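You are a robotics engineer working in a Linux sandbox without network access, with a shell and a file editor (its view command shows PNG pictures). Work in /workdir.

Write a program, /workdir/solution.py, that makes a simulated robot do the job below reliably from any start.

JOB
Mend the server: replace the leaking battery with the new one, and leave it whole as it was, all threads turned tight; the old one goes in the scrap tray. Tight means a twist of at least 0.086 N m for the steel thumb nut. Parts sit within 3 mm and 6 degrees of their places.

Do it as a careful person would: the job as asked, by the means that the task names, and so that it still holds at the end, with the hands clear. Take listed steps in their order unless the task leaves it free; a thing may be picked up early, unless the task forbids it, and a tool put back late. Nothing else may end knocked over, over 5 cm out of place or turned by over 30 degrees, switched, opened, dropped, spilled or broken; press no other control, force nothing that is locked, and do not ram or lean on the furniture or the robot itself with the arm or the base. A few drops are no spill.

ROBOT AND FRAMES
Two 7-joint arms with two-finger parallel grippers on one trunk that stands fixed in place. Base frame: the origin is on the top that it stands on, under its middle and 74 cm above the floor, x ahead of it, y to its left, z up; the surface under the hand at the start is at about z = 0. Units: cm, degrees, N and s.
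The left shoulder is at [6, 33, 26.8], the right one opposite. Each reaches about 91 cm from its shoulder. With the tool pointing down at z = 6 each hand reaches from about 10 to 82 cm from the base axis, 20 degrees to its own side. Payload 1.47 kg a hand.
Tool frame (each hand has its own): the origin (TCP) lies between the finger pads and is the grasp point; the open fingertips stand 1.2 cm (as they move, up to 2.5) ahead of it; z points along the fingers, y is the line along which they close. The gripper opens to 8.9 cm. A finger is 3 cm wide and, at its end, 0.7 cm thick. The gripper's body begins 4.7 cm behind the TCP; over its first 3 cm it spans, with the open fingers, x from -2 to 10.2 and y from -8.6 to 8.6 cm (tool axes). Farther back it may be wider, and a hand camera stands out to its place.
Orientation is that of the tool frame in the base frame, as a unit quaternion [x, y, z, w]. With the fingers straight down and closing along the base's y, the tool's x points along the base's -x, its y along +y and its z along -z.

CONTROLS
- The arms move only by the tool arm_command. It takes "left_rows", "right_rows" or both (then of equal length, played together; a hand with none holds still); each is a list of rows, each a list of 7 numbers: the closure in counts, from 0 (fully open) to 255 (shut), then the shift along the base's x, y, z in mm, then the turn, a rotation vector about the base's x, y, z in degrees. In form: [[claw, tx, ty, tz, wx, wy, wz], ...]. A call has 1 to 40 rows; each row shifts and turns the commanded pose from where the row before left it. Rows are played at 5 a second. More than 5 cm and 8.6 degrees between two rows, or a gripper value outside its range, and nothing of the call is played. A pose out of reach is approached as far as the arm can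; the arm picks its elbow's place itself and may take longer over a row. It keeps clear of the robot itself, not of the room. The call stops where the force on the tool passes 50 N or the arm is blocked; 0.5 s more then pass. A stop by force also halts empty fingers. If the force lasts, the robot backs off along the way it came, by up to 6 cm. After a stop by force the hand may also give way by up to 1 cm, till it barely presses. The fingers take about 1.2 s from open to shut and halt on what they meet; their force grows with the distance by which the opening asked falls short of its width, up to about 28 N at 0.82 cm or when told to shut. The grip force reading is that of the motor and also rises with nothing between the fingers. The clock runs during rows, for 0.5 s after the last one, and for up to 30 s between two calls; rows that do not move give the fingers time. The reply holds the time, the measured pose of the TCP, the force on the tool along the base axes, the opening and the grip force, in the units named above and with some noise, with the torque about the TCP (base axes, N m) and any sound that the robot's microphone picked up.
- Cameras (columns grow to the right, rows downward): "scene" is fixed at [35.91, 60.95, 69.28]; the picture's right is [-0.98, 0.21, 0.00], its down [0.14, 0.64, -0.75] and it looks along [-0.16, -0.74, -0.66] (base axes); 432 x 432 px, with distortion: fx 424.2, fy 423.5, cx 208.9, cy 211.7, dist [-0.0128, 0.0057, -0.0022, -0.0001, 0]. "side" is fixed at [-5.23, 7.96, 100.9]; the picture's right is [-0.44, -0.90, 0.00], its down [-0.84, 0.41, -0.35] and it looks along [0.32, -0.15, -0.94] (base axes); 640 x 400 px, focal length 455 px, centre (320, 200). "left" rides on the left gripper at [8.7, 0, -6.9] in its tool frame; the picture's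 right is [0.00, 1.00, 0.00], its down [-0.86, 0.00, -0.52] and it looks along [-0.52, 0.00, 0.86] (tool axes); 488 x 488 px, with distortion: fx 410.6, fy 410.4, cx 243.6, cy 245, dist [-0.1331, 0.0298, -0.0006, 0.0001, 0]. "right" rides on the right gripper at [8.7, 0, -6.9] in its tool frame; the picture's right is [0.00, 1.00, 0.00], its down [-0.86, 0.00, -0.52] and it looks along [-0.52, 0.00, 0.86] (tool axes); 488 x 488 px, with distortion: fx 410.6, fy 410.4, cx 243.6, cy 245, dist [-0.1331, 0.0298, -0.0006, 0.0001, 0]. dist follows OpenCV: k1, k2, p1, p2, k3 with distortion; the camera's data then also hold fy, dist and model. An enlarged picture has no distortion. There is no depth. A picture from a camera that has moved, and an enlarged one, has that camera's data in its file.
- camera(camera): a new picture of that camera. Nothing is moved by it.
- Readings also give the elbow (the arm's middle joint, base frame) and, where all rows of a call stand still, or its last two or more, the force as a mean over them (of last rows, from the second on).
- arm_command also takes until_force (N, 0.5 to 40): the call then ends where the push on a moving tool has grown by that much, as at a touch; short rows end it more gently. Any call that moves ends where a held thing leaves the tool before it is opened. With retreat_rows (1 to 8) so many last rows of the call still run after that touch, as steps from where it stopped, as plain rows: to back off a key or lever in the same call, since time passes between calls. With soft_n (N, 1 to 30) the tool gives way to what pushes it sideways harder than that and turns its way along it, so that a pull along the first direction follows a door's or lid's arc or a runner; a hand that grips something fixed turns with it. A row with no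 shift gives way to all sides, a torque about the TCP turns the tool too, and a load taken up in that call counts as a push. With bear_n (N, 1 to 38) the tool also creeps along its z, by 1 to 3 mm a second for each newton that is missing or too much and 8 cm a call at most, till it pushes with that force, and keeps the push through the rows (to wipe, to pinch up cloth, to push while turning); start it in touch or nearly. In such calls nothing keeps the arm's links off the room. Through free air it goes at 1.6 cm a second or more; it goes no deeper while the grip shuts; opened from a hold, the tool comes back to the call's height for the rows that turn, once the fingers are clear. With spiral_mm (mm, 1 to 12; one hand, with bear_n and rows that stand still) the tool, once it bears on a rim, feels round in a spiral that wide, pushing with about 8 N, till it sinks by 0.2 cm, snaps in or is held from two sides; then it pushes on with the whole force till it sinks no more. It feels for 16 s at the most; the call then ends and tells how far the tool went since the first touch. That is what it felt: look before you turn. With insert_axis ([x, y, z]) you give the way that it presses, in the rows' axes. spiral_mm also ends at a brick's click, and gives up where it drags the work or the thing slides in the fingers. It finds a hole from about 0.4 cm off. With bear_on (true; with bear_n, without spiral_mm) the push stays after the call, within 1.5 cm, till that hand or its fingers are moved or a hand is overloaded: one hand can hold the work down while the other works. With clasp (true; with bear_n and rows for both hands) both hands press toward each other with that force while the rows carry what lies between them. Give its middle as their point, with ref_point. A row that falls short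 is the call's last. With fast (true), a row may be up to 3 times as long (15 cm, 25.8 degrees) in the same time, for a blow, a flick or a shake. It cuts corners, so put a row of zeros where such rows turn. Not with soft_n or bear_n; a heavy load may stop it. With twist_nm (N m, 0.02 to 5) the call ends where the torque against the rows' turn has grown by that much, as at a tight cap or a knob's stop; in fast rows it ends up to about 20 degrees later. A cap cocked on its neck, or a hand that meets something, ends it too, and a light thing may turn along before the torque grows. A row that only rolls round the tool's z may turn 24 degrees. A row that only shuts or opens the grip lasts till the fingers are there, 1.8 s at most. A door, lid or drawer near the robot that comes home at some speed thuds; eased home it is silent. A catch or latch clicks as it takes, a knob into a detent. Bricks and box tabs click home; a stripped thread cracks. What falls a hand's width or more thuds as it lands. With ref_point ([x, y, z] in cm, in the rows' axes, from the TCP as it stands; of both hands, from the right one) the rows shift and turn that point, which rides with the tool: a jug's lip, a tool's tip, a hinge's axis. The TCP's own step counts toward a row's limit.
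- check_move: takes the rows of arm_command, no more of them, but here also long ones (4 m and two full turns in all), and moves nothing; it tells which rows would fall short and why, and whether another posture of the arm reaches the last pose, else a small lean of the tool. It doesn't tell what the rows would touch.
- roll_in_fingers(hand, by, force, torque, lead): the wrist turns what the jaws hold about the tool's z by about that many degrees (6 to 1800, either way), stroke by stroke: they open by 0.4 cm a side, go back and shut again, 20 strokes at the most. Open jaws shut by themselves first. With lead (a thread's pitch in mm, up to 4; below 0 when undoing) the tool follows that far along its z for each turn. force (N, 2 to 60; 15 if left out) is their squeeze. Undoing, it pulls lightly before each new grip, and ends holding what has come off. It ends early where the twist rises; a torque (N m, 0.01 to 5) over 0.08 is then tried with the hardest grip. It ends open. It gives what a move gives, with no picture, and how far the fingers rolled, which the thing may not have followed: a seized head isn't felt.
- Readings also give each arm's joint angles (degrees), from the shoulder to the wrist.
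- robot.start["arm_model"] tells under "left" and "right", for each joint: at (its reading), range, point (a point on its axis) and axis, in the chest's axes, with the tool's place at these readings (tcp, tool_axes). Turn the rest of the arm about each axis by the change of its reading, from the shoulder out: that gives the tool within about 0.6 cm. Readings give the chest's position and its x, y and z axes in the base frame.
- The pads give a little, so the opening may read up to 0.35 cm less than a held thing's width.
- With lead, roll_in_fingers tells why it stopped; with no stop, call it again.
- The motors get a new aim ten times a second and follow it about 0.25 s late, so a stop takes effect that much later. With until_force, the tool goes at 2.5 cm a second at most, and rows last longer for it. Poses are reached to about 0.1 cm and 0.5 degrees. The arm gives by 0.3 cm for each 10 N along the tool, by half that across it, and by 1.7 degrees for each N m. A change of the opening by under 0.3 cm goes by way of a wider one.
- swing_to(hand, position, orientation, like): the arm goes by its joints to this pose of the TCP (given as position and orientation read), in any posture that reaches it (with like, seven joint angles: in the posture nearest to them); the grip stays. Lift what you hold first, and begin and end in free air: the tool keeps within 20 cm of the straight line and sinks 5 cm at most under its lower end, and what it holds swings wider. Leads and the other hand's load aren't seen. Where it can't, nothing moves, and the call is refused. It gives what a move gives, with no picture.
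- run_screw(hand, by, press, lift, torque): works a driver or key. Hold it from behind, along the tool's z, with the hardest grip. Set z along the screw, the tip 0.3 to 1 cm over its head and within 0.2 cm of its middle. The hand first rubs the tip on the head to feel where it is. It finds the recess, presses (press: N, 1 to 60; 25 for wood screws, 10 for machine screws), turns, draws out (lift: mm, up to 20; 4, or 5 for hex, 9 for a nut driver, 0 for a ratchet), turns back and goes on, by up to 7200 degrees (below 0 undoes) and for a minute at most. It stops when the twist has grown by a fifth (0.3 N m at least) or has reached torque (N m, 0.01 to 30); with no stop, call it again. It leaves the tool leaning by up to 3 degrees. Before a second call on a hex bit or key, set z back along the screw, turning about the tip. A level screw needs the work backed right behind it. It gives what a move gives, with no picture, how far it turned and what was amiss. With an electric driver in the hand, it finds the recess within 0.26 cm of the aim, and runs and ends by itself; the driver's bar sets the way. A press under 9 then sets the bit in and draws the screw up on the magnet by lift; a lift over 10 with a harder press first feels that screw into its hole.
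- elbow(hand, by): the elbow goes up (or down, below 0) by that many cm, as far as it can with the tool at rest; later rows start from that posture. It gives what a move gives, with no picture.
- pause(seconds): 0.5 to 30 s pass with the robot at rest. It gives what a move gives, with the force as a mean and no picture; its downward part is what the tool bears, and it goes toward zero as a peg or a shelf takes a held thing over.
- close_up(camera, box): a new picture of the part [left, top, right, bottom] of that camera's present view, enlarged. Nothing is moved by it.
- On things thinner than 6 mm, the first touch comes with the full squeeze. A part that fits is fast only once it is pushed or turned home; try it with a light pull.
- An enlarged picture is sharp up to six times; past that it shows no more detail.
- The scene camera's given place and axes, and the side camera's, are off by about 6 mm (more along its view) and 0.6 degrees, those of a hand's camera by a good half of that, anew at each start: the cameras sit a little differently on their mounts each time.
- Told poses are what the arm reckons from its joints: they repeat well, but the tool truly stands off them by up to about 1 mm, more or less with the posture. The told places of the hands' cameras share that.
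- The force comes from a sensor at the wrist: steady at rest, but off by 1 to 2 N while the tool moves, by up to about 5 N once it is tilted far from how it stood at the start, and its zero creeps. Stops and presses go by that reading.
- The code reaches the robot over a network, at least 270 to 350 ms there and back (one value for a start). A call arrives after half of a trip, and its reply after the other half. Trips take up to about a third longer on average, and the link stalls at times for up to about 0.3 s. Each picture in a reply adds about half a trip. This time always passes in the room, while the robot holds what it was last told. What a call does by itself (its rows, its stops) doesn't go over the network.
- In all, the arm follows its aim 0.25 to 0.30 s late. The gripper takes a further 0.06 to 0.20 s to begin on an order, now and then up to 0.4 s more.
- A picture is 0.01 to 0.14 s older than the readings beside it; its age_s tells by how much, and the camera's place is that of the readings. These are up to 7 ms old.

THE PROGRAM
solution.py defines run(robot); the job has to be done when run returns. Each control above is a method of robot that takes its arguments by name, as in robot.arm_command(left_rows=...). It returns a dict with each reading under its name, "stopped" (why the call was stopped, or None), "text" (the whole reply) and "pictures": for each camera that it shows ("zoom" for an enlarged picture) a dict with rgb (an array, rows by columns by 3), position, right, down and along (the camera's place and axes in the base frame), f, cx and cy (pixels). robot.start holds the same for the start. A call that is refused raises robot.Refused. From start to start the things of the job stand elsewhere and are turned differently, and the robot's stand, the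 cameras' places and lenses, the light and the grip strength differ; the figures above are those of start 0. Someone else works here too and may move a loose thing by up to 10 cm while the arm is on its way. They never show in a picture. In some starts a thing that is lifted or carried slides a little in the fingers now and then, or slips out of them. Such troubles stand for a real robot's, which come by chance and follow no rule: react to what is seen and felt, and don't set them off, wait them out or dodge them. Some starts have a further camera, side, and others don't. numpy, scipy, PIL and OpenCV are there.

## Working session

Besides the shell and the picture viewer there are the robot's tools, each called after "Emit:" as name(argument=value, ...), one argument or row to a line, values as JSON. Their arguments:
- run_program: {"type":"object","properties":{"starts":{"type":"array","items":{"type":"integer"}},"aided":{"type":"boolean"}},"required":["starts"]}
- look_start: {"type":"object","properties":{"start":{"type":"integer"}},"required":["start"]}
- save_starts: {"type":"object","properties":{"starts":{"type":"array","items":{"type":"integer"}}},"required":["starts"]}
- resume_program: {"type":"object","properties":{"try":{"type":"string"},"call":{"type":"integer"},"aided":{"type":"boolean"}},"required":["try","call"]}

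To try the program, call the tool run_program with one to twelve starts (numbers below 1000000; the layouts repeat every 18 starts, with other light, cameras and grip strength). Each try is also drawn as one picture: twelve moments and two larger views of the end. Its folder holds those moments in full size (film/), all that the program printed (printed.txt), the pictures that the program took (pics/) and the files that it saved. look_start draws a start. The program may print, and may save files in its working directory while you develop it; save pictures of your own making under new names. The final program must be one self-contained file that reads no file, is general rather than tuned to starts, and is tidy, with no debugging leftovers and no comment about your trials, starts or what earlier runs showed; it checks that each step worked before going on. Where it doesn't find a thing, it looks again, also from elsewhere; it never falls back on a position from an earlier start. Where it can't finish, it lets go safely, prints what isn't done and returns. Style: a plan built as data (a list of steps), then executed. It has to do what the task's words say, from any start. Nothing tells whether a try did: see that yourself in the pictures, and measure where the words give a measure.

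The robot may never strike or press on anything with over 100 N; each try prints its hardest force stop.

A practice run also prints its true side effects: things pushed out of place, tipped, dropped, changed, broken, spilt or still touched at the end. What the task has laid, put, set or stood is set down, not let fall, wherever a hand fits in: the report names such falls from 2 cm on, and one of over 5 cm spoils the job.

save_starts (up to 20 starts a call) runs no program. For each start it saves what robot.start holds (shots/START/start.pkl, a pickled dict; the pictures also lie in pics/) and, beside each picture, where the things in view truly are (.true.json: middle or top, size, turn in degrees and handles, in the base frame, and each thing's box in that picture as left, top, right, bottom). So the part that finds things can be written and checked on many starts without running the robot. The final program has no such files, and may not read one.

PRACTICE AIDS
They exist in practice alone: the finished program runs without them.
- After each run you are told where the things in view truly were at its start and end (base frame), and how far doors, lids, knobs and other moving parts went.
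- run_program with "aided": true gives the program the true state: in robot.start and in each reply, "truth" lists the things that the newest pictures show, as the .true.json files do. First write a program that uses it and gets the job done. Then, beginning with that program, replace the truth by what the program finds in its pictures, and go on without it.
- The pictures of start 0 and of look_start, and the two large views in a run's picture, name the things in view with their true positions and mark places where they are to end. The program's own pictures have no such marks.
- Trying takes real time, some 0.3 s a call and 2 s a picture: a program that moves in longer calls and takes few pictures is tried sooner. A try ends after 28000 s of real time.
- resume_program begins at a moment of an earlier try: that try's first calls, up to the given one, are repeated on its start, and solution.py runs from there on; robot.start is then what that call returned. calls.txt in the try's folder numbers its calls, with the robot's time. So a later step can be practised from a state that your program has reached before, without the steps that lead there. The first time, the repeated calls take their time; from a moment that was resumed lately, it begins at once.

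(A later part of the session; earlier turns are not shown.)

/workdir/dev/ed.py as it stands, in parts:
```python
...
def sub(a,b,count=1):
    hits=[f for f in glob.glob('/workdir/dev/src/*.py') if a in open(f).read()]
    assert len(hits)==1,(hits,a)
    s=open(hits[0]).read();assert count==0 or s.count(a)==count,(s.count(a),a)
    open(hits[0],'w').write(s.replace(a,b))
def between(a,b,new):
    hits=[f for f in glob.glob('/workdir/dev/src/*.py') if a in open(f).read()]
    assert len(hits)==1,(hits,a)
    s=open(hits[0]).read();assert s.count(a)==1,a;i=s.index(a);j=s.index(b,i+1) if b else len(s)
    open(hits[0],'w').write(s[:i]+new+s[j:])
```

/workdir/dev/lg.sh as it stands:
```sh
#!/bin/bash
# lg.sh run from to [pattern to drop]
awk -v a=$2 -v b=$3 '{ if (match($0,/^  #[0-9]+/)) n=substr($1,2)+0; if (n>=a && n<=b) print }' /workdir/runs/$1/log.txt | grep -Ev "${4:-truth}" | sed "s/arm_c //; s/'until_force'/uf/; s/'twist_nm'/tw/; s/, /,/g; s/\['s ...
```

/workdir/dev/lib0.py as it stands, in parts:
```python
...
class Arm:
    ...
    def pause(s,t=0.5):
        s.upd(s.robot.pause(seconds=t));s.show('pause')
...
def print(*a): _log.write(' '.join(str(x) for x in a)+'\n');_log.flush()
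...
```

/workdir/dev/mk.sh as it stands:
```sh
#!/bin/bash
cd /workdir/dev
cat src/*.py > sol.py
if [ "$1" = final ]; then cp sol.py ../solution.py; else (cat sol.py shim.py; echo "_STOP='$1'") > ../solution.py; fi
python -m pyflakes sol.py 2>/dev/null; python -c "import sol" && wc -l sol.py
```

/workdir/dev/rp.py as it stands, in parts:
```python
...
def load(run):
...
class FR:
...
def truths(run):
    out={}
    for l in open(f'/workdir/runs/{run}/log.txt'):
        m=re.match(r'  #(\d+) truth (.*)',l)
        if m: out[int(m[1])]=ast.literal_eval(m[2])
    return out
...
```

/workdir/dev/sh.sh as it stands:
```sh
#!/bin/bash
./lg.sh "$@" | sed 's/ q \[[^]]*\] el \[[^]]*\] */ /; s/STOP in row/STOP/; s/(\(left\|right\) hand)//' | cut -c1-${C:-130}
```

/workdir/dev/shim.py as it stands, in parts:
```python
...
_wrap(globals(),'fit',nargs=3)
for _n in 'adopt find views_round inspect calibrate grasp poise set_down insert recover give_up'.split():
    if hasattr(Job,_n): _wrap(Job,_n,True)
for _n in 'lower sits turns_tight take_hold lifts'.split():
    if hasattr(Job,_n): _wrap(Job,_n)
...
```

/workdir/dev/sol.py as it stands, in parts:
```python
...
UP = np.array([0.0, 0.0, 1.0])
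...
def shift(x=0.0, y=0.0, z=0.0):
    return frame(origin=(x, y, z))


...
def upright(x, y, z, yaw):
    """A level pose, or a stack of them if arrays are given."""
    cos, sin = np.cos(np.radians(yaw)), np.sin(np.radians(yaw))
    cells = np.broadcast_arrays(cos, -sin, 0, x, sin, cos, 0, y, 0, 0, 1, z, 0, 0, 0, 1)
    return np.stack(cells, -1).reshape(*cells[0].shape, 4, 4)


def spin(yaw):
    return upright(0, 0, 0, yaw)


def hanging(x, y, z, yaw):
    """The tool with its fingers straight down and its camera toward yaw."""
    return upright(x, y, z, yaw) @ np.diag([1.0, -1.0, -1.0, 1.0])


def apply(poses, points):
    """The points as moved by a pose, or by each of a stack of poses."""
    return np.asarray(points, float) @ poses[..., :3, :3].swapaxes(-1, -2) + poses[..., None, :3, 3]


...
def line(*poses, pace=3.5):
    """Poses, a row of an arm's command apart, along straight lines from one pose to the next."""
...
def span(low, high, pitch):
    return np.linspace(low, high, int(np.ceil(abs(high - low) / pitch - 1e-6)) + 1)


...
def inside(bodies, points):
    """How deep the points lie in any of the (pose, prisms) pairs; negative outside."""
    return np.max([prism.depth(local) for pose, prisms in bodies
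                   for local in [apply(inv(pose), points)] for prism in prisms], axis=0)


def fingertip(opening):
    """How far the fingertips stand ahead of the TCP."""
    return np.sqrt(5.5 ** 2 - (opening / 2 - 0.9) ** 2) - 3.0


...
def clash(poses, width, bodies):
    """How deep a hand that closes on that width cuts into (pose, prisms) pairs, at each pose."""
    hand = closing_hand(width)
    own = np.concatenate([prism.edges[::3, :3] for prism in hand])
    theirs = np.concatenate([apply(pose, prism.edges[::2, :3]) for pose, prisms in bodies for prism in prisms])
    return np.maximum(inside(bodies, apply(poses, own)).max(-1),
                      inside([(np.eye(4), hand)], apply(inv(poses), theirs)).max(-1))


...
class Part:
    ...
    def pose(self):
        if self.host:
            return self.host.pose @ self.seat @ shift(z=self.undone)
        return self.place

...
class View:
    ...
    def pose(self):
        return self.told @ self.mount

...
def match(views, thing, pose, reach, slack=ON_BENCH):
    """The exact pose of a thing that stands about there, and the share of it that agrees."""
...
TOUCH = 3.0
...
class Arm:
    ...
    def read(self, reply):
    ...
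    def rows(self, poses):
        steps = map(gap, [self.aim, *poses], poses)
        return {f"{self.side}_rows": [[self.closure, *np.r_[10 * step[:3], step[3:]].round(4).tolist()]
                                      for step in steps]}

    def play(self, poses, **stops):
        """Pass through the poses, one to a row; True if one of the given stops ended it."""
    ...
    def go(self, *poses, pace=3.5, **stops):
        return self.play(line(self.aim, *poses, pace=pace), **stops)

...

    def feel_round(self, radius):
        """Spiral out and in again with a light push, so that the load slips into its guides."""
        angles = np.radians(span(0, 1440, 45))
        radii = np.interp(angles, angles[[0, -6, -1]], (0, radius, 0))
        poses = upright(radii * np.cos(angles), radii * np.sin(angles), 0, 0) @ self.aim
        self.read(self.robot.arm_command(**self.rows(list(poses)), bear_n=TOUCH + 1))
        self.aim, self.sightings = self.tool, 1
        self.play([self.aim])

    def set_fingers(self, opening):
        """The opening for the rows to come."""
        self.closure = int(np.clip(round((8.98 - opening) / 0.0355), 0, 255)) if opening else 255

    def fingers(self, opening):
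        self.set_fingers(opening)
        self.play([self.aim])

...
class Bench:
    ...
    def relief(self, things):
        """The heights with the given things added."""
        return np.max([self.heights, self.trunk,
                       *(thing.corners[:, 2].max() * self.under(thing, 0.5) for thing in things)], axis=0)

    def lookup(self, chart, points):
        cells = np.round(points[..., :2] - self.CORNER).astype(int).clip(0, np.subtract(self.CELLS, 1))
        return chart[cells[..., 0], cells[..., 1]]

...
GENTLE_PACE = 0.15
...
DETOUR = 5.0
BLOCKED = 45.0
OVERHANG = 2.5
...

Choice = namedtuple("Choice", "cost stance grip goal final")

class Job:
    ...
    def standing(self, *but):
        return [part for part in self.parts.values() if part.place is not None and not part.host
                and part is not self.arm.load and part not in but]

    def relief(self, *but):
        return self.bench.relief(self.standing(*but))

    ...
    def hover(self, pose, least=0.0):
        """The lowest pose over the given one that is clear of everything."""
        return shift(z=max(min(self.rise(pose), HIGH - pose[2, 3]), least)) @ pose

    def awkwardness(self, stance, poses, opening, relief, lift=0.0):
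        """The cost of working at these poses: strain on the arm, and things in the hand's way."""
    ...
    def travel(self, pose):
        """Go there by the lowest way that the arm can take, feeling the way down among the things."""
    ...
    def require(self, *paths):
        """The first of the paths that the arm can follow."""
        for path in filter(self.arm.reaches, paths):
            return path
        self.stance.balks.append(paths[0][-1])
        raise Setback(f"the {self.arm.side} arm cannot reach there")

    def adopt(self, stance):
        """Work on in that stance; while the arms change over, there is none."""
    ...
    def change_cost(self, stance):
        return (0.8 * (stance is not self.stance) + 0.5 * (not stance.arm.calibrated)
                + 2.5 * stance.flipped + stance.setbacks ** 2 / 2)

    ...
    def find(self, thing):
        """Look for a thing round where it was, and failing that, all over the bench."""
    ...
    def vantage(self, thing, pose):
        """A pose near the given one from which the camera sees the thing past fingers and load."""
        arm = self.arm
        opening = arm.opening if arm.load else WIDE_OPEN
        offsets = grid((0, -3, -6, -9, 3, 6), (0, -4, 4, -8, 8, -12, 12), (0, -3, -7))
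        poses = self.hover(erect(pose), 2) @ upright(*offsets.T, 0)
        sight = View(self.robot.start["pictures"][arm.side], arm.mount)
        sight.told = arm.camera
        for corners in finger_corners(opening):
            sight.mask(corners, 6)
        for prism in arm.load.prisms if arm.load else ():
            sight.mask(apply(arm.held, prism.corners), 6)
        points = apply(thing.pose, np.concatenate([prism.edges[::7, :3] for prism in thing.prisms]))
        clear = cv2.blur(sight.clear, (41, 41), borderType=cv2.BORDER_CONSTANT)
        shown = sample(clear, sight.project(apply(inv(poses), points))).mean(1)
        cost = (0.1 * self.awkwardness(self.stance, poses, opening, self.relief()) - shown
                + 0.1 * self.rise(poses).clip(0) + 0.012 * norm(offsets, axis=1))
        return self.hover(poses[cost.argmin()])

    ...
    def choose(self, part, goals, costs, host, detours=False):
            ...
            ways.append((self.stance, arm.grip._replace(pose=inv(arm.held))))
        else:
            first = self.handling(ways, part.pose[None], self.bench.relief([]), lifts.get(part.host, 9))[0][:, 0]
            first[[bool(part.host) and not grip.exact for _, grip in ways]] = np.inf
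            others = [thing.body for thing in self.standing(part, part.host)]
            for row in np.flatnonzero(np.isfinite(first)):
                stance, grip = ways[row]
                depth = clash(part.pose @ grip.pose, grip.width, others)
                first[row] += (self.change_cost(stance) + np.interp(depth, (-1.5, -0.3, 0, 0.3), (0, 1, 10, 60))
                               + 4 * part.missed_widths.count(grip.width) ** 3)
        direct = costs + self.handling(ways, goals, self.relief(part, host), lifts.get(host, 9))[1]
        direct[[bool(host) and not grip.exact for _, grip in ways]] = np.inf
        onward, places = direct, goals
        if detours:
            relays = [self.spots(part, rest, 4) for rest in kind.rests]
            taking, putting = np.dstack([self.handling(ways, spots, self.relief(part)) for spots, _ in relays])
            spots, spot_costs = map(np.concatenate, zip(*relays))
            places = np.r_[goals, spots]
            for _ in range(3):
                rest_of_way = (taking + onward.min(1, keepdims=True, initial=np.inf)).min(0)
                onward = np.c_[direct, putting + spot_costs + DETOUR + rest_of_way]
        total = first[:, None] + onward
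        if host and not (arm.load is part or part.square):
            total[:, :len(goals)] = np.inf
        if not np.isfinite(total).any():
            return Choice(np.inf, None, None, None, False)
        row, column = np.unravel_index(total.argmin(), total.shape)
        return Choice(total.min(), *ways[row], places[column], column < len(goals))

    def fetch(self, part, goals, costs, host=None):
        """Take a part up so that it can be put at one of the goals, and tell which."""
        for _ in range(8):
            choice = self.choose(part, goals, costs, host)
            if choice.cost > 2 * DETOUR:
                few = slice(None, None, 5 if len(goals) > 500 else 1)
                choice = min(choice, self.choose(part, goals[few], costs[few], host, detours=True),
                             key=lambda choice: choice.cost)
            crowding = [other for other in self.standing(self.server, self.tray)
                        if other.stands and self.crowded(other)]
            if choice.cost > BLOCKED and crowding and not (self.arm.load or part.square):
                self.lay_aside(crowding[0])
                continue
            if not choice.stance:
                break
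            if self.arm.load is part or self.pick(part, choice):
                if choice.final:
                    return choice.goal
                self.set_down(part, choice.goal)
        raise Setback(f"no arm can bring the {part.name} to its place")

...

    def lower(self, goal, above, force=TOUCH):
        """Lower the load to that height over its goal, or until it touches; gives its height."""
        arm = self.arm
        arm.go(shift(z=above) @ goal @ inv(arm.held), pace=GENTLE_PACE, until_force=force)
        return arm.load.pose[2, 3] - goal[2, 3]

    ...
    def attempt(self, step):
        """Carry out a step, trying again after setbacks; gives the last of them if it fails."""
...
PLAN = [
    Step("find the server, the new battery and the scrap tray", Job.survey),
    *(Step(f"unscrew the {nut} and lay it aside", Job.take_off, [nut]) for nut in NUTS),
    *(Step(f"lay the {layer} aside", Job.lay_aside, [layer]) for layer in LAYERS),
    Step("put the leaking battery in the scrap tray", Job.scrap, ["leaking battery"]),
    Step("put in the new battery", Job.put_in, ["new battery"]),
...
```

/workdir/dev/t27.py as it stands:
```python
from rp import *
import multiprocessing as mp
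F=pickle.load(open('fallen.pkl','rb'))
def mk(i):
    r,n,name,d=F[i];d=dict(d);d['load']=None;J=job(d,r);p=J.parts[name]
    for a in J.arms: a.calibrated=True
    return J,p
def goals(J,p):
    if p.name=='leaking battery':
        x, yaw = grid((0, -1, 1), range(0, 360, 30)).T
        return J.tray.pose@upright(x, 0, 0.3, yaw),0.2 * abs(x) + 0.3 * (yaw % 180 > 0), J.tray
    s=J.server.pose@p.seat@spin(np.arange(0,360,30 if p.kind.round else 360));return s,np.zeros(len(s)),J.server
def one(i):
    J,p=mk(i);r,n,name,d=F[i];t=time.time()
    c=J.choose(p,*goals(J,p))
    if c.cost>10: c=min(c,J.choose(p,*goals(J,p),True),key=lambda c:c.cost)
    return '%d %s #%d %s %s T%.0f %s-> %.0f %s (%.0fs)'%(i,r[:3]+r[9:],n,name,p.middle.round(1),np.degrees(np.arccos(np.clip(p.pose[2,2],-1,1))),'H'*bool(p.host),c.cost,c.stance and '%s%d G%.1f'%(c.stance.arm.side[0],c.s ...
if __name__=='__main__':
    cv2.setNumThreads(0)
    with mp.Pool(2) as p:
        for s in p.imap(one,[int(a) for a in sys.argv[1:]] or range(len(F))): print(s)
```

View /workdir/view/a.png

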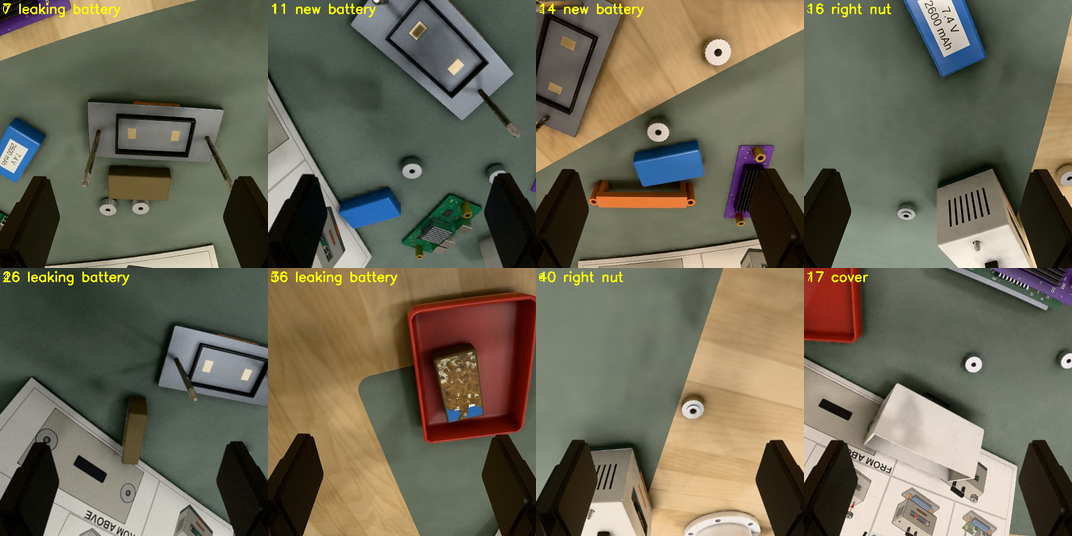

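```bash
cd /workdir/dev; cat > rs.py <<'E'
# python rs.py RUN:n:step words[:flip] ...  -> appends a resume shim; the state is picked by the clock
from rp import *
import base64,zlib
ST={}
for a in sys.argv[1:]:
    r,n,words=a.split(':')[:3];n=int(n);D=load(r)
    later=[k for k in D if k>n];d=dict(D[min(later) if later else max(D)]);d['rgb']=None
    last=D[max(k for k in D if k<=n)]
    arms={e['side']:(e['mount'],e['cast'],e['cal'],inv(e['tool'])@e['told']) for k,e in D.items() if k<=n}
    t=[int(m[2]) for l in open(f'../runs/{r}/log.txt') for m in [re.match(r'  #(\d+) t(\d+)',l)] if m and int(m[1])<=n][-1]
    ST[t]=dict(d=d,side=last['side'],arms=arms,bench=pickle.load(open(f'../runs/{r}/bench.pkl','rb')),words=words)
s=dict(FR.start);s['pictures']={k:dict(v,rgb=np.zeros((488,488,3),np.uint8)) for k,v in s['pictures'].items() if k in('left','right')};s.pop('truth',None)
blob=base64.b64encode(zlib.compress(pickle.dumps((ST,s))))
open('../solution.py','a').write('''
import base64,zlib
_ST,_S0=_pk.loads(zlib.decompress(base64.b64decode(%r)))
def _run(robot):
    real=robot.pause(seconds=0.5);S=_ST[min(_ST,key=lambda t:abs(t-real['time_s']))];robot.start=_S0;J=Job(robot);d=S['d']
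    J.server.stack=[J.parts[n] for n in d['stack']]
    for n,(pl,h,u) in d['parts'].items():
        p=J.parts[n];p.place=pl;p.host=h and J.parts[h];p.undone=u;p.examined=True
    J.bench.heights,J.bench.mat=S['bench']
    for a in J.arms:
        a.read(real);a.aim=a.tool;a.mount,a.cast,a.calibrated,a.camera=S['arms'][a.side];a.set_fingers(a.opening);a.parked=a.side!=S['side']
        if not a.parked: J.stance=[s for s in J.stances if s.arm is a and s.flip==(0 if a.joints[5]>0 else np.sign(a.joints[4]))][0]
    k=[i for i,s in enumerate(PLAN) if S['words'] in s.words][0]
    for step in PLAN[k:k+_MORE]:
        t=J.attempt(step);print(step.words,t)
        if t: break
_MORE=1
'''%blob)
E
python - <<'E'
from ed import *
sub('''Choice = namedtuple("Choice", "cost stance grip goal final")''','''Choice = namedtuple("Choice", "cost blocked stance grip goal final")''')
sub('return Choice(np.inf, None, None, None, False)','return Choice(np.inf, True, None, None, None, False)')
sub('return Choice(total.min(), *ways[row]','return Choice(total.min(), first[row] > BLOCKED, *ways[row]')
sub('BLOCKED = 45.0','BLOCKED = 25.0')
between('''            crowding = [other for other''','''            if not choice.stance:
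''','''            if choice.blocked and not (self.arm.load or part.host) and self.drag(part):
                continue
''')
sub('''    def lower(self, goal, above''','''    def way_out(self, part):
        """The shift along the bench that gives a part most room, without its pushing anything."""
        shifts = span(0, 10, 1)[:, None, None] * spin(np.arange(0, 360, 15))[:, :3, 0]
        points = apply(part.pose, wireframe(part.prisms, 2)) + shifts[..., None, :]
        taken = self.bench.relief([]) + self.bench.columns > 0
        free = ndimage.distance_transform_edt(~taken) - ndimage.distance_transform_edt(taken)
        room = np.minimum(-inside([thing.body for thing in self.standing(part)], points),
                          self.bench.lookup(free, points) / 2).min(-1)
        room[np.minimum.accumulate(room) < min(room[0, 0], 0.6) - 0.3] = -np.inf
        return shifts.reshape(-1, 3)[(room.clip(None, 4) - norm(shifts, axis=2) / 12).argmax()]

    def drag(self, part):
        """Pull a part that no grip fits into the open, bearing on its top; False if there is no way."""
        plumb, pull = part.middle + span(0, 9, 0.1)[:, None] * UP, self.way_out(part)
        top = plumb[inside([part.body], plumb) >= 0][-1]
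        poses = hanging(*top + fingertip(0) * UP, np.arange(0, 360, 15))
        ends, others = np.array([poses, shift(*pull) @ poses]), [thing.body for thing in self.standing(part)]
        costs = np.interp(clash(ends, 0, others), *CLASH_COST).sum(0) + [
            self.change_cost(stance) + self.awkwardness(stance, ends, 0, self.bench.relief([])).sum(0)
            for stance in self.stances]
        if not pull.any() or costs.min() > BLOCKED:
            return False
        row, column = np.unravel_index(costs.argmin(), costs.shape)
        self.adopt(self.stances[row])
        arm = self.arm
        arm.fingers(0.2)
        self.travel(self.hover(poses[column], 2))
        self.require(line(arm.aim, *ends[:, column]))
        if arm.go(shift(z=-1) @ poses[column], pace=GENTLE_PACE, until_force=TOUCH):
            arm.bear_along(line(arm.aim, shift(*pull) @ arm.aim, pace=0.3))
        arm.go(self.hover(arm.aim, 3))
        part.place, part.lost = shift(*pull) @ part.place, True
        self.find(part)
        return True

    def lower(self, goal, above''')
sub('np.interp(depth, (-1.5, -0.3, 0, 0.3), (0, 1, 10, 60))','np.interp(depth, *CLASH_COST)')
sub('BLOCKED = 25.0\n','BLOCKED = 25.0\nCLASH_COST = (-1.5, -0.3, 0, 0.3), (0, 1, 10, 60)\n')
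sub('''def fingertip(opening):''','''def wireframe(prisms, sparseness):
    """Every so many-th of the points on the prisms' edges."""
    return np.concatenate([prism.edges[::sparseness, :3] for prism in prisms])


def fingertip(opening):''')
sub('''    own = np.concatenate([prism.edges[::3, :3] for prism in hand])
    theirs = np.concatenate([apply(pose, prism.edges[::2, :3]) for pose, prisms in bodies for prism in prisms])
    return np.maximum(inside(bodies, apply(poses, own)).max(-1),''','''    theirs = np.concatenate([apply(pose, wireframe(prisms, 2)) for pose, prisms in bodies])
    return np.maximum(inside(bodies, apply(poses, wireframe(hand, 3))).max(-1),''')
sub('np.concatenate([prism.edges[::7, :3] for prism in thing.prisms])','wireframe(thing.prisms, 7)')
between('''    def feel_round(self, radius):''','''    def set_fingers(''','''    def bear_along(self, poses):
        """Pass through the poses with a light push along the fingers, rising or sinking as need be."""
        self.read(self.robot.arm_command(**self.rows(list(poses)), bear_n=TOUCH + 1))
        self.aim, self.sightings = self.tool, 1
        self.play([self.aim])

    def feel_round(self, radius):
        """Spiral out and in again, so that the load slips into its guides."""
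        angles = np.radians(span(0, 1440, 45))
        radii = np.interp(angles, angles[[0, -6, -1]], (0, radius, 0))
        self.bear_along(upright(radii * np.cos(angles), radii * np.sin(angles), 0, 0) @ self.aim)

''')
E
cat ed.py; sed -i "s/recover give_up'.split/recover give_up drag'.split/; s/take_hold lifts'/take_hold lifts way_out'/" shim.py; ./mk.sh ""; grep -n -A22 "def fetch" sol.py; grep -n -B2 -A3 "def set_fingers" sol.py; python - <<'E'
from t27 import *
for i in (7,14,46,17,53,36):
    J,p=mk(i);t=time.time();print(i,p.middle,J.way_out(p),J.server.pose[:2,3],time.time()-t)
E
```

```text
import glob
def sub(a,b,count=1):
    hits=[f for f in glob.glob('/workdir/dev/src/*.py') if a in open(f).read()]
    assert len(hits)==1,(hits,a)
    s=open(hits[0]).read();assert count==0 or s.count(a)==count,(s.count(a),a)
    open(hits[0],'w').write(s.replace(a,b))
def between(a,b,new):
    hits=[f for f in glob.glob('/workdir/dev/src/*.py') if a in open(f).read()]
    assert len(hits)==1,(hits,a)
    s=open(hits[0]).read();assert s.count(a)==1,a;i=s.index(a);j=s.index(b,i+1) if b else len(s)
    open(hits[0],'w').write(s[:i]+new+s[j:])
2034 sol.py
1605:    def fetch(self, part, goals, costs, host=None):
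1606-        """Take a part up so that it can be put at one of the goals, and tell which."""
1607-        for _ in range(8):
1608-            choice = self.choose(part, goals, costs, host)
1609-            if choice.cost > 2 * DETOUR:
1610-                few = slice(None, None, 5 if len(goals) > 500 else 1)
1611-                choice = min(choice, self.choose(part, goals[few], costs[few], host, detours=True),
1612-                             key=lambda choice: choice.cost)
1613-            if choice.blocked and not (self.arm.load or part.host) and self.drag(part):
1614-                continue
1615-            if not choice.stance:
1616-                break
1617-            if self.arm.load is part or self.pick(part, choice):
1618-                if choice.final:
1619-                    return choice.goal
1620-                self.set_down(part, choice.goal)
1621-        raise Setback(f"no arm can bring the {part.name} to its place")
1622-
1623-    # ---- handling
1624-
1625-    def grasp(self, part, grip):
1626-        arm, pose = self.arm, part.pose @ grip.pose
1627-        pose = shift(z=shortfall(pose, grip.width)) @ pose
1039-        self.bear_along(upright(radii * np.cos(angles), radii * np.sin(angles), 0, 0) @ self.aim)
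1040-
1041:    def set_fingers(self, opening):
1042-        """The opening for the rows to come."""
1043-        self.closure = int(np.clip(round((8.98 - opening) / 0.0355), 0, 255)) if opening else 255
1044-
7 [30.96 15.88  1.26] [-8.66  5.    0.  ] [30.96 16.07] 0.15839934349060059
14 [26.2  -9.75  0.89] [ 7.79 -4.5   0.  ] [ 12.22 -12.52] 0.1573197841644287
46 [18.86  8.9   0.97] [-1.73  1.    0.  ] [11.28 13.35] 0.5420868396759033
17 [ 43.69 -40.14   5.59] [-7.73 -2.07  0.  ] [ 21.59 -36.32] 0.39261937141418457
53 [16.23 20.81  3.75] [-0. -6.  0.] [24.77 23.89] 0.40412092208862305
36 [ 17.45 -49.89   1.3 ] [-2.59 -9.66  0.  ] [ 26.27 -25.92] 0.11829304695129395
```

```bash
cd /workdir/dev; python - <<'E'
from ed import *
between('''    def way_out(self, part):''','''    def drag(''','''    def way_out(self, part):
        """The shift along the bench that gives a part most room, pushing nothing but other parts."""
        shifts = span(0, 9, 0.5)[:, None, None] * spin(np.arange(0, 360, 15))[:, :3, 0]
        points = apply(part.pose, wireframe(part.prisms, 2)) + shifts[..., None, :]
        taken = self.bench.relief([]) + self.bench.columns > 0
        depths = ndimage.distance_transform_edt(taken) - ndimage.distance_transform_edt(~taken)
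        fixed = np.maximum(inside([self.server.body, self.tray.body], points), self.bench.lookup(depths, points) / 2)
        contact = (fixed + 0.3).clip(0).sum(-1)
        room = -np.maximum(fixed, inside([thing.body for thing in self.standing(part)], points)).max(-1)
        room[np.maximum.accumulate(contact - np.minimum.accumulate(contact)) > 0.5] = -np.inf
        return shifts.reshape(-1, 3)[(room.clip(None, 4) - contact - norm(shifts, axis=2) / 12).argmax()]

''')
E
./mk.sh ""; python - <<'E'
from t27 import *
for i in (14,46,17,53,36):
    J,p=mk(i);t=time.time();print(i,p.middle,J.way_out(p),J.server.pose[:2,3],J.tray.pose[:2,3],time.time()-t)
E
grep "STEP" ../runs/023_start30/log.txt | tail -2;grep "STEP" ../runs/023_start47/log.txt | tail -1; python rs.py "032_start77:598:back the drive" "032_start89:538:back the cover" "023_start30:480:put in the new" "023_start47:291:lay the cover"
```

```text
2035 sol.py
14 [26.2  -9.75  0.89] [ 7.79 -4.5   0.  ] [ 12.22 -12.52] [ 23.16 -38.47] 0.4017665386199951
46 [18.86  8.9   0.97] [ 4.5  -7.79  0.  ] [11.28 13.35] [29.37 15.42] 1.3437280654907227
17 [ 43.69 -40.14   5.59] [-7.24 -1.94  0.  ] [ 21.59 -36.32] [ 28.61 -56.13] 1.201923131942749
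53 [16.23 20.81  3.75] [-0. -6.  0.] [24.77 23.89] [ 18.03 -15.02] 1.138127326965332
36 [ 17.45 -49.89   1.3 ] [0. 0. 0.] [ 26.27 -25.92] [ 17.14 -48.27] 0.2424767017364502
== STEP put the leaking battery in the scrap tray call 395
== STEP put in the new battery call 426
== STEP lay the cover aside call 240
```

Emit:
resume_program(
  try="032_start77",
  call=598,
  aided=true,
)

```text
start 77: the program ran to its end; ended at 1407 s after 137 calls; force stops 0; side effects: none; picture: runs/033_start77/film.png
truly, at the start (base frame, cm): new battery middle [16.1, -8.8, 1.0], turned -55.0 degrees; server cover middle [11.2, 13.3, 5.7], turned -120.0 degrees; steel thumb nut middle [14.0, 18.0, 8.5], turned -120.0 degrees; steel thumb nut middle [8.5, 8.5, 8.5], turned -120.0 degrees; scrap tray top [29.5, 15.4, 0.3], turned 135.0 degrees; coffee mug middle [47.0, 52.0, 4.8], turned 168.0 degrees; server leaflet middle [60.9, 3.2, 13.3], turned -89.0 degrees; scrap tray middle [29.5, 15.4, 1.5], turned 135.0 degrees; pen pot middle [71.5, 53.0, 4.9], turned -90.0 degrees
truly, at the end (base frame, cm): server base middle [11.2, 13.3, 4.4], turned -119.0 degrees; new battery middle [11.2, 13.3, 2.0], turned -119.0 degrees; battery clamp middle [11.2, 13.3, 2.4], turned -119.0 degrees; main board middle [11.2, 13.4, 4.9], turned -119.0 degrees; drive board middle [11.3, 13.3, 6.8], turned -120.0 degrees; server cover middle [34.0, 37.3, 4.7], turned -30.0 degrees; steel thumb nut middle [24.1, 0.6, 0.7], turned 0.0 degrees; steel thumb nut middle [15.6, -0.1, 0.7], turned 46.0 degrees; leaking battery middle [29.3, 15.4, 1.4], turned -45.0 degrees; scrap tray top [29.5, 15.4, 0.3], turned 135.0 degrees; scrap tray middle [29.5, 15.4, 1.5], turned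 135.0 degrees
put back the drive board None
setbacks: [] cpu 32 wall 263
```

```bash
cd /workdir/dev; W=200 C=130 ./sh.sh 033_start77 0 70 'sightings|colour_share|truth| fit |camer|adopt|calibr' | grep -v "w 8.8" | head -50
```

```text
== STEP put back the drive board call 1
 = choose drive board -> inf True None None None False 
 = choose drive board -> 72.06 True leftF G2.2E <28.00 -6.65 0.00 y-60.0 t0.0,0.0> False (4.2s)
 > drag drive board
 = way_out drive board -> [ 4.5  -7.79  0.  ] (1.4s)
  #5 t1164 swing l 0  <35.66 3.34 33.01 y-45.1 T179.9> w 0.99 F [0.1,0.3,-0.2] Tz -0.02 
  #6 t1165 l 1  <35.66 3.34 32.98 y-45.1 T179.9> w 0.21 F [0.1,0.7,0.0] Tz -0.02 
  #8 t1168 l 11  <22.68 6.63 14.75 y-11.3 T179.7> w 0.21 F [0.6,0.3,0.0] Tz -0.01 
  #9 t1174 l 6 {uf: 9.0} <18.90 8.88 6.52 y0.2 T179.9> w 0.21 F [0.3,0.4,-0.3] Tz -0.01 
  #11 t1177 l 21 {uf: 3.0} <18.87 8.84 5.01 y0.2 T180.0> w 0.21 F [0.3,-0.1,-0.2] Tz -0.02 STOP 12 : the force on the tool changed
  #12 t1184 l 31 {'bear_n': 4.0} <23.52 1.14 4.80 y0.2 T179.8> w 0.21 F [-1.1,2.2,3.9] Tz -0.02 
  #13 t1186 l 1  <23.54 1.11 4.80 y0.2 T179.9> w 0.21 F [-0.3,2.1,3.9] Tz -0.02 
  #14 t1187 l 1  <23.52 1.16 7.71 y0.2 T179.8> w 0.21 F [0.0,0.6,0.1] Tz -0.01 
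 > find drive board
 > views_round drive board 27
  #17 t1195 l 31  <17.36 4.59 26.84 y149.7 T179.8> w 8.79 F [0.4,-0.1,-0.4] Tz -0.01 
  #21 t1200 l 18  <21.60 -5.68 26.85 y-105.0 T179.8> w 8.79 F [0.4,0.7,-0.2] Tz -0.01 
  #25 t1206 l 16  <30.15 -0.69 26.82 y-15.3 T179.7> w 8.79 F [0.4,0.6,0.3] Tz -0.02 
  #29 t1212 l 18  <23.36 8.08 26.85 y89.8 T179.8> w 8.79 F [0.4,0.5,0.0] Tz -0.02 
 = views_round drive board 27 -> v18,22,26,30 
 = run -> (<22.59 2.62 0.51 y-126.2 T23.1> 0.66) (4.7s)
 > views_round drive board 13.21 -1
  #33 t1220 l 6  <22.54 9.70 15.32 y89.8 T179.9> w 8.79 F [0.3,0.5,-0.1] Tz -0.02 
  #34 t1222 l 2 {uf: 9.0} <22.47 9.74 13.01 y89.8 T179.8> w 8.79 F [0.1,0.4,-0.1] Tz -0.02 
  #38 t1228 l 18  <29.32 0.88 13.00 y-15.1 T179.7> w 8.79 F [-0.2,0.9,0.2] Tz -0.02 
  #42 t1233 l 16  <20.67 -4.05 13.00 y-105.1 T180.0> w 8.79 F [0.2,0.4,0.2] Tz -0.02 
  #46 t1239 l 18  <16.45 6.20 13.01 y149.9 T179.8> w 8.79 F [0.0,0.4,0.0] Tz -0.02 
 = views_round drive board 13.21 -1 -> v35,39,43,47 
 = run -> (<22.58 2.61 0.57 y-126.2 T21.8> 0.61) (4.5s)
 = found <22.58 2.61 0.57 y-126.2 T21.8> -> None 
 = drag drive board -> True (12.3s)
 = choose drive board -> inf True None None None False 
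 = choose drive board -> 10.71 False leftN G2.2E <28.00 -6.65 0.00 y-60.0 t0.0,0.0> False (3.5s)
 > inspect drive board <21.68 3.27 3.36 y-126.2 T158.2>
  #49 t1249 l 1  <16.46 6.17 13.01 y149.9 T179.8> w 8.79 F [0.7,0.0,0.2] Tz -0.02 
  #50 t1256 l 15 {uf: 9.0} <21.64 3.29 5.20 y-126.6 T179.8> w 8.79 F [0.2,0.5,-0.3] Tz -0.02 
 > grasp drive board G2.2
  #52 t1258 l 1  <21.65 3.27 5.18 y-126.6 T179.8> w 3.6 F [0.3,0.5,-0.3] Tz -0.02 
  #54 t1261 l 7  <21.18 3.70 6.81 y-126.3 T158.0> w 3.6 F [0.0,0.5,0.0] Tz -0.04 
  #56 t1265 l 11 {uf: 6.0} <21.71 3.31 3.18 y-126.3 T158.1> w 3.6 F [-0.1,0.4,0.2] Tz -0.03 
  #57 t1267 l 1  <21.74 3.26 3.27 y-126.3 T158.0> w 2.19 F [0.7,-0.2,2.6] Tz -0.08 
  #59 t1270 l 6 {uf: 5} <21.39 3.58 6.00 y-126.3 T158.0> w 2.19 F [-0.1,0.7,-0.2] Tz -0.06 
 = lifts -> True 
 > set_down drive board <28.00 -6.65 0.00 y-60.0 t0.0,0.0>
 > poise <28.00 -6.65 0.00 y-60.0 t0.0,0.0> 2.20
  #61 t1272 l 4  <21.39 3.56 5.69 y-126.5 T179.9> w 2.19 F [0.1,0.3,-0.5] Tz -0.03 
  #62 t1278 l 11 {uf: 9.0} <28.09 -6.69 4.71 y-60.5 T180.0> w 2.19 F [0.2,0.8,-0.4] Tz -0.03 
 = HOLD drive board <-0.04 0.00 2.88 y0.0 T180.0> change [0. 0. 0. 0. 0. 0.] None
  #65 t1280 l 2 {uf: 9.0} <28.09 -6.68 4.86 y-60.5 T180.0> w 2.19 F [0.2,0.4,-0.5] Tz -0.02 
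  #66 t1282 l 2 {uf: 9.0} <28.10 -6.70 4.94 y-60.0 T180.0> w 2.19 F [0.5,0.4,-0.6] Tz -0.01 
```

Emit:
resume_program(
  try="032_start89",
  call=538,
  aided=true,
)

```text
start 89: the program ran to its end; ended at 1502 s after 259 calls; force stops 0; side effects: none; picture: runs/034_start89/film.png
truly, at the start (base frame, cm): server base middle [24.7, 24.0, 4.4], turned -63.0 degrees; new battery middle [30.0, 3.0, 1.0], turned 116.0 degrees; server cover middle [24.7, 24.0, 5.7], turned -63.0 degrees; steel thumb nut middle [22.1, 28.9, 8.5], turned -63.0 degrees; steel thumb nut middle [27.2, 19.1, 8.5], turned -63.0 degrees; coffee mug middle [47.1, 57.0, 4.8], turned 168.0 degrees; server leaflet middle [61.4, 19.2, 13.3], turned -93.0 degrees; pen pot middle [71.5, 58.0, 4.9], turned -90.0 degrees; scrap tray middle [18.2, -14.8, 1.5], turned -36.0 degrees
truly, at the end (base frame, cm): server base middle [28.4, 26.7, 4.4], turned -29.0 degrees; new battery middle [28.4, 26.6, 2.0], turned -29.0 degrees; drive board middle [28.4, 26.7, 6.8], turned -29.0 degrees; server cover middle [28.3, 26.6, 5.7], turned -29.0 degrees; steel thumb nut middle [18.7, 13.9, 0.7], turned 163.0 degrees; steel thumb nut middle [38.1, 22.2, 0.7], turned -12.0 degrees; leaking battery middle [18.2, -15.1, 1.4], turned 144.0 degrees; scrap tray top [18.2, -14.8, 0.3], turned -36.0 degrees; server leaflet middle [61.4, 19.2, 13.3], turned -93.0 degrees; coffee mug middle [47.1, 57.0, 4.8], turned 168.0 degrees; scrap tray middle [18.2, -14.8, 1.5], turned -36.0 degrees
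put back the cover None
setbacks: ['#145 the server is not where it was'] cpu 40 wall 531
```

Emit:
resume_program(
  try="023_start30",
  call=480,
  aided=true,
)

```text
start 30: the program ran to its end; ended at 960 s after 30 calls; force stops 0; side effects: none; picture: runs/035_start30/film.png
truly, at the start (base frame, cm): server base middle [12.4, -12.7, 4.4], turned -58.0 degrees; new battery middle [30.4, -22.6, 1.0], turned 76.0 degrees; server cover middle [12.4, -12.7, 5.7], turned -58.0 degrees; steel thumb nut middle [9.5, -8.0, 8.5], turned -58.0 degrees; steel thumb nut middle [15.2, -17.4, 8.5], turned -58.0 degrees; scrap tray top [23.3, -38.4, 0.3], turned -14.0 degrees; server leaflet middle [52.7, -17.1, 13.3], turned -107.0 degrees; box file middle [64.5, -70.0, 18.0], turned -90.0 degrees; scrap tray middle [23.3, -38.4, 1.5], turned -14.0 degrees; coffee mug middle [47.0, 27.0, 4.8], turned 168.0 degrees
truly, at the end (base frame, cm): 
                        ~~~~~~~~~^^^^^^^^^^^^^^^^^^^^^^^^^^^^^
  File "solution.py", line 2062, in w
    t=_time.process_time();r=fn(*a,**kw);t=_time.process_time()-t
                             ~~^^^^^^^^^
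  File "solution.py", line 627, in sightings
    layers = np.dstack([view.colour(colour) * view.clear, view.clear])
                        ~~~~~~~~~~~^^^^^^^^
  File "solution.py", line 547, in colour
    return COLOURS[name](green - self.cast[0], warm - self.cast[1], light).astype(np.float32)
                                 ~~~~~~~~~^^^
TypeError: 'NoneType' object is not subscriptable

setbacks: [] cpu 9 wall 75
```

Emit:
resume_program(
  try="023_start47",
  call=291,
  aided=true,
)

```text
start 47: the program ran to its end; ended at 788 s after 84 calls; force stops 0; side effects: none; picture: runs/036_start47/film.png
truly, at the start (base frame, cm): server base middle [21.5, -36.3, 4.4], turned -95.0 degrees; new battery middle [9.9, -50.8, 1.0], turned 177.0 degrees; server cover middle [21.5, -36.3, 5.7], turned -95.0 degrees; steel thumb nut middle [22.0, -30.9, 8.5], turned -95.0 degrees; steel thumb nut middle [21.0, -41.8, 8.5], turned -95.0 degrees; scrap tray top [28.7, -56.6, 0.3], turned 9.0 degrees; coffee mug middle [47.1, 7.0, 4.8], turned 168.0 degrees; scrap tray middle [28.7, -56.6, 1.5], turned 9.0 degrees
truly, at the end (base frame, cm): server base middle [21.6, -36.4, 4.4], turned -95.0 degrees; new battery middle [9.9, -50.8, 1.0], turned 177.0 degrees; battery clamp middle [21.5, -36.4, 2.4], turned -95.0 degrees; main board middle [21.5, -36.4, 4.9], turned -95.0 degrees; drive board middle [21.5, -36.4, 6.8], turned -95.0 degrees; server cover middle [43.5, -40.2, 3.9], turned -109.0 degrees; steel thumb nut middle [34.0, -36.3, 0.7], turned 5.0 degrees; steel thumb nut middle [30.1, -24.3, 0.7], turned 5.0 degrees; leaking battery middle [21.6, -36.4, 2.0], turned -95.0 degrees; scrap tray top [28.7, -56.6, 0.3], turned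 9.0 degrees; server leaflet middle [54.9, -45.4, 13.3], turned -109.0 degrees; scrap tray middle [28.7, -56.6, 1.5], turned 9.0 degrees
lay the cover aside the hand met something on its way to the cover
setbacks: ['#9 the hand met something on its way to the cover', '#19 the hand met something on its way to the cover', '#31 the right arm cannot reach there', '#40 the right arm cannot reach there', '#52 the right arm cannot reach there', '#61 the right arm cannot reach there', '#74 the hand met something on its way to the cover', '#84 the hand met something on its way to the cover'] cpu 52 wall 184
```

```bash
cd /workdir/dev; W=200 C=130 ./sh.sh 034_start89 0 146 'sightings|colour_share|truth| fit |camer|adopt|calibr|views_round|poise|HOLD' | grep -v "w 8.[78]" | grep -v " [lr] [12] " | head -60; python - <<'E'
from rp import *
T=truths('034_start89');last=None
for n,t in T.items():
    s=[x for x in t if x[0]=='servbase']
    if s and s[0]!=last: print(n,s[0]);last=s[0]
E
```

```text
== STEP put back the cover call 1
 = choose cover -> inf True None None None False 
 = choose cover -> 28.15 False leftF G3.9 <30.30 6.84 3.20 y30.0 T90.0> False (4.8s)
 > inspect cover <12.92 16.05 4.46 y55.2 T170.6>
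 > grasp cover G3.9
  #11 t1048 l 4  <14.72 16.51 14.38 y55.0 T179.8> w 5.33 F [1.5,0.2,-0.4] Tz 0.01 
  #12 t1051 l 4 {uf: 9.0} <12.46 15.44 11.44 y54.8 T170.8> w 5.33 F [1.4,0.6,-0.6] Tz 0.03 
  #14 t1056 l 19 {uf: 6.0} <12.94 16.10 4.52 y54.8 T170.8> w 5.33 F [1.3,0.5,-0.5] Tz 0.03 
  #17 t1066 l 31 {uf: 5} <16.17 20.60 14.82 y54.8 T170.9> w 4.0 F [1.1,0.7,-1.4] Tz 0.02 
 = lifts -> True 
 > set_down cover <30.30 6.84 3.20 y30.0 T90.0>
  #19 t1070 l 13  <30.09 4.36 13.81 y103.6 T179.7> w 4.0 F [1.4,0.8,-0.9] Tz 0.02 
  #20 t1075 l 7 {uf: 9.0} <34.94 -0.96 7.03 y119.5 T179.8> w 4.0 F [1.8,0.0,1.8] Tz 0.0 
  #23 t1078 l 3 {uf: 9.0} <35.14 -1.34 7.11 y119.9 T165.9> w 4.0 F [1.3,0.2,-1.1] Tz 0.05 
  #27 t1086 l 21 {uf: 3.0} <35.02 -1.32 4.91 y120.0 T165.7> w 4.0 F [0.7,0.6,-0.3] Tz 0.06 STOP 17 : the force on the tool changed
 = lower <30.30 6.84 3.20 y30.0 T90.0> -0.90 -> 0.07 
 > find cover
  #31 t1092 l 13  <32.09 6.88 33.03 y99.9 T179.9> w 5.43 F [1.0,0.7,-0.4] Tz 0.02 
  #32 t1097 swing l 0  <12.77 21.33 114.68 y120.2 T43.9> w 5.43 F [0.0,0.2,1.6] Tz -0.15 
 = run -> (<30.39 6.96 3.19 y-150.3 T89.5> 0.83) (4.9s)
 = run -> (<30.38 6.96 3.21 y-150.3 T89.6> 0.82) (5.3s)
 = found <30.38 6.96 3.21 y-150.3 T89.6> -> None 
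 = choose cover -> inf True None None None False 
 = choose cover -> 14.42 False leftN G3.9 <36.00 -4.11 0.00 y30.0 t0.0,0.0> False (4.6s)
  #69 t1170 swing l 0  <35.66 3.31 32.96 y-45.2 T179.9> w 5.43 F [1.2,0.7,-0.5] Tz 0.03 
 > inspect cover <35.24 -1.57 4.71 y-60.3 T150.4>
 > grasp cover G3.9
  #77 t1182 l 6 {uf: 9.0} <35.84 -2.97 10.63 y-60.3 T150.5> w 5.33 F [1.0,0.3,-0.9] Tz 0.08 
  #79 t1187 l 16 {uf: 6.0} <35.15 -1.62 4.71 y-60.4 T150.4> w 5.33 F [0.6,0.3,-0.6] Tz 0.05 
  #82 t1192 l 4 {uf: 5} <35.14 -1.69 6.24 y-60.4 T150.5> w 4.0 F [0.8,0.5,-1.6] Tz 0.08 
 = lifts -> True 
 > set_down cover <36.00 -4.11 0.00 y30.0 t0.0,0.0>
  #84 t1197 l 13  <35.32 -3.02 12.36 y-59.7 T127.5> w 4.0 F [1.1,0.7,-0.4] Tz -0.16 
  #91 t1208 l 21 {uf: 3.0} <35.34 -2.95 9.91 y-59.6 T120.5> w 4.0 F [1.5,0.7,0.8] Tz -0.24 STOP 17 : the force on the tool changed
 = lower <36.00 -4.11 0.00 y30.0 t0.0,0.0> -0.90 -> 0.03 
 > find cover
 = run -> (<36.05 -4.37 -0.00 y29.6 t0.1,0.1> 0.85) (5.7s)
 = run -> (<36.04 -4.37 0.02 y29.6 t-0.0,-0.0> 0.83) (4.8s)
 = found <36.04 -4.37 0.00 y29.6 t0.0,0.0> -> None 
 = choose cover -> 3.35 False leftF G1.2E <24.77 23.89 0.98 y-61.3 t-0.0,-0.1> True 
 > inspect cover <36.04 -4.37 10.29 y-150.4 T180.0>
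 > grasp cover G1.2E
  #135 t1292 l 5  <36.07 -4.34 13.33 y-150.3 T179.8> w 2.65 F [1.1,0.3,-0.5] Tz 0.02 
  #137 t1294 l 3 {uf: 9.0} <36.08 -4.32 12.42 y-150.3 T179.8> w 2.65 F [1.1,0.5,-0.9] Tz 0.02 
  #139 t1297 l 7 {uf: 6.0} <36.07 -4.30 10.28 y-150.3 T179.8> w 2.65 F [1.1,0.5,-0.6] Tz 0.02 
  #142 t1301 l 4 {uf: 5} <36.12 -4.29 11.74 y-150.3 T179.9> w 1.2 F [1.0,0.6,-1.8] Tz 0.02 
 = lifts -> True 
 > insert cover <0.00 0.00 1.00 y0.0 t0.0,0.0> 0
 > inspect server <24.77 23.86 11.25 y118.7 T179.9>
  #144 t1307 l 23  <32.40 34.91 20.42 y119.1 T179.5> w 1.2 F [1.4,0.5,-1.7] Tz 0.02 
!! SETBACK the server is not where it was
 > recover
 = lifts -> True 
 > find server
8 ('servbase', [24.8, 23.9, 4.4], -62.0, 0)
21 ('servbase', [28.4, 26.7, 4.4], -29.0, 0)
```

```bash
cd /workdir/dev; cat > t28.py <<'E'
import re,glob,sys,collections
C=collections.defaultdict(list)
for r in sorted(x for a in sys.argv[1:] for x in glob.glob(f'../runs/{a}_*')):
    cur=None
    for l in open(r+'/log.txt'):
        m=re.match(r' > insert (.*?) <',l)
        if m: cur=[];C[m[1].replace('left ','').replace('right ','')].append((r[-10:].replace('_start',':'),cur))
        elif l.startswith((' > set_down','== STEP')): cur=None
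        elif cur is not None and l.startswith(' = lower'): cur.append(float(l.split('->')[1].split()[0]))
for k,v in C.items():
    print(k,len(v),[(r,c) for r,c in v if len(c)>1])
E
python t28.py 025 026 027 028 032
```

```text
new battery 44 [('26:26', [0.38, 0.02]), ('26:27', [0.47, 0.01]), ('26:31', [0.41, 0.05]), ('26:33', [0.43, 0.03]), ('026:7', [0.41, 0.02]), ('27:24', [0.5, 0.42, 0.01]), ('27:27', [0.5, 0.02]), ('27:31', [0.54, 0.08]), ('27:46', [0.35, 0.02]), ('27:54', [0.51, 0.05]), ('27:57', [0.44, 0.02]), ('27:67', [0.53, 0.02]), ('27:70', [0.42, 0.0]), ('28:55', [0.5, 0.03]), ('28:56', [0.49, 0.05]), ('28:58', [0.52, 0.02]), ('28:61', [0.39, -0.0]), ('28:65', [0.55, 0.06]), ('28:68', [0.45, 0.05]), ('28:69', [0.54, 0.02]), ('32:72', [0.33, -0.0]), ('32:75', [0.42, -0.0]), ('32:76', [0.41, -0.03]), ('32:78', [0.49, 0.01]), ('32:81', [0.53, 0.02]), ('32:82', [0.28, -0.0]), ('32:84', [0.41, 0.0]), ('32:88', [0.38, 0.02])]
battery clamp 42 [('26:20', [7.4, 0.05]), ('26:30', [6.94, 0.01]), ('26:31', [7.64, 0.0]), ('26:33', [7.42, 0.07]), ('27:24', [7.41, 0.06]), ('27:31', [7.65, 0.01]), ('27:46', [6.78, 0.05]), ('27:54', [0.65, 0.0]), ('27:57', [7.44, 0.03]), ('27:67', [7.42, 0.02]), ('27:71', [7.4, 0.02]), ('28:61', [7.38, 0.07]), ('28:68', [7.41, 0.05]), ('28:71', [4.4, 0.06]), ('32:72', [7.41, 0.03]), ('32:73', [7.61, 0.04]), ('32:75', [7.53, 0.05]), ('32:76', [5.53, 0.03]), ('32:77', [7.36, 0.03]), ('32:78', [3.43, 0.06]), ('32:84', [7.32, 0.06])]
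main board 46 [('26:20', [4.53, -0.03]), ('26:23', [4.54, -0.08]), ('26:24', [4.88, 0.02]), ('26:27', [1.81, -0.12]), ('26:31', [4.71, 0.0]), ('26:33', [4.12, -0.06]), ('26:47', [4.71, 0.03]), ('27:24', [4.68, -0.07]), ('27:31', [4.45, 0.01]), ('27:57', [4.58, -0.06]), ('28:56', [4.58, -0.02]), ('28:61', [1.25, 0.08]), ('28:62', [4.53, -0.07]), ('32:73', [4.63, -0.01]), ('32:74', [4.41, -0.04]), ('32:76', [4.89, -0.02]), ('32:81', [4.61, 0.02]), ('32:84', [4.08, 0.01])]
drive board 41 [('26:19', [2.49, -0.13]), ('26:20', [2.47, -0.07]), ('26:24', [2.36, -0.06]), ('26:27', [2.4, -0.01]), ('026:7', [2.3, -0.07]), ('27:27', [2.53, -0.03]), ('27:31', [2.55, -0.06]), ('27:46', [0.85, -0.04]), ('27:57', [2.28, -0.09]), ('27:67', [2.61, -0.07]), ('27:70', [2.6, -0.02]), ('28:55', [2.37, -0.12]), ('28:56', [2.44, -0.13]), ('28:59', [2.33, -0.12]), ('28:61', [2.37, -0.06]), ('28:68', [1.54, -0.05]), ('32:73', [1.81, -0.09]), ('32:74', [2.27, -0.11]), ('32:75', [2.55, -0.06]), ('32:81', [2.39, -0.01]), ('32:82', [2.14, -0.07]), ('32:84', [2.34, -0.13]), ('32:88', [0.89, -0.1])]
cover 41 [('26:19', [0.89, -0.05]), ('26:20', [0.91, -0.01]), ('26:27', [1.05, 0.06]), ('26:30', [4.42, -0.01]), ('26:33', [0.71, 0.01]), ('26:47', [4.49, 4.33, 0.05]), ('27:24', [1.06, 0.07]), ('27:27', [1.37, 0.25]), ('27:31', [0.54, -0.02]), ('27:57', [4.5, 1.13, 0.04]), ('27:67', [4.49, 1.18, 1.02, 4.59, 1.21, 0.03]), ('28:58', [4.46, 0.0]), ('28:59', [4.54, 0.07]), ('28:61', [3.27, 1.21, 0.04]), ('28:62', [4.6, 0.13]), ('28:68', [4.51, 4.4, 0.03]), ('28:69', [4.49, -0.0]), ('32:72', [1.04, 0.01]), ('32:74', [1.05, 0.05]), ('32:75', [4.49, 1.08, 0.0]), ('32:78', [1.02, 0.03]), ('32:81', [1.13, 0.08]), ('32:82', [0.16, 0.15, 0.14]), ('32:89', [0.72, 0.72, 0.7])]
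nut 84 [('26:19', [0.94, 0.93, 0.55]), ('26:20', [0.86, 0.52]), ('26:23', [0.77, 0.5]), ('26:23', [0.87, 0.52]), ('26:24', [0.82, 0.5]), ('26:27', [0.85, 0.46]), ('26:27', [0.84, 0.53]), ('26:47', [0.84, 0.54]), ('26:47', [0.75, 0.57]), ('026:7', [0.79, 0.52]), ('026:7', [0.83, 0.53]), ('27:24', [0.84, 0.5]), ('27:24', [0.85, 0.5]), ('27:27', [0.78, 0.55]), ('27:31', [0.93, 0.59]), ('27:57', [0.88, 0.48]), ('27:57', [0.8, 0.48]), ('27:67', [0.86, 0.48]), ('28:55', [0.77, 0.52]), ('28:56', [0.83, 0.52]), ('28:58', [0.86, 0.49]), ('28:62', [0.88, 0.5]), ('28:71', [0.75, 0.53]), ('32:74', [0.87, 0.45]), ('32:75', [0.75, 0.58]), ('32:84', [0.69, 0.68, 0.68])]
```

```bash
cd /workdir/dev; grep -n "0.15 < square\|def feel_round\|0.5 \* tall\|def way_out\|def drag" src/*.py; ls ../runs | tail -5
```

```text
src/4_arm.py:165:    def feel_round(self, radius):
src/5_job.py:340:        cost = (0.3 * (6 + 6 * tall - room).clip(0) + 0.5 * tall * (13 - from_server.min(1)).clip(0)
src/5_job.py:447:        for way in [square, UP] if 0.15 < square[2] < 0.99 else [UP]:
src/5_job.py:473:    def way_out(self, part):
src/5_job.py:485:    def drag(self, part):
032_start89
033_start77
034_start89
035_start30
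036_start47
```

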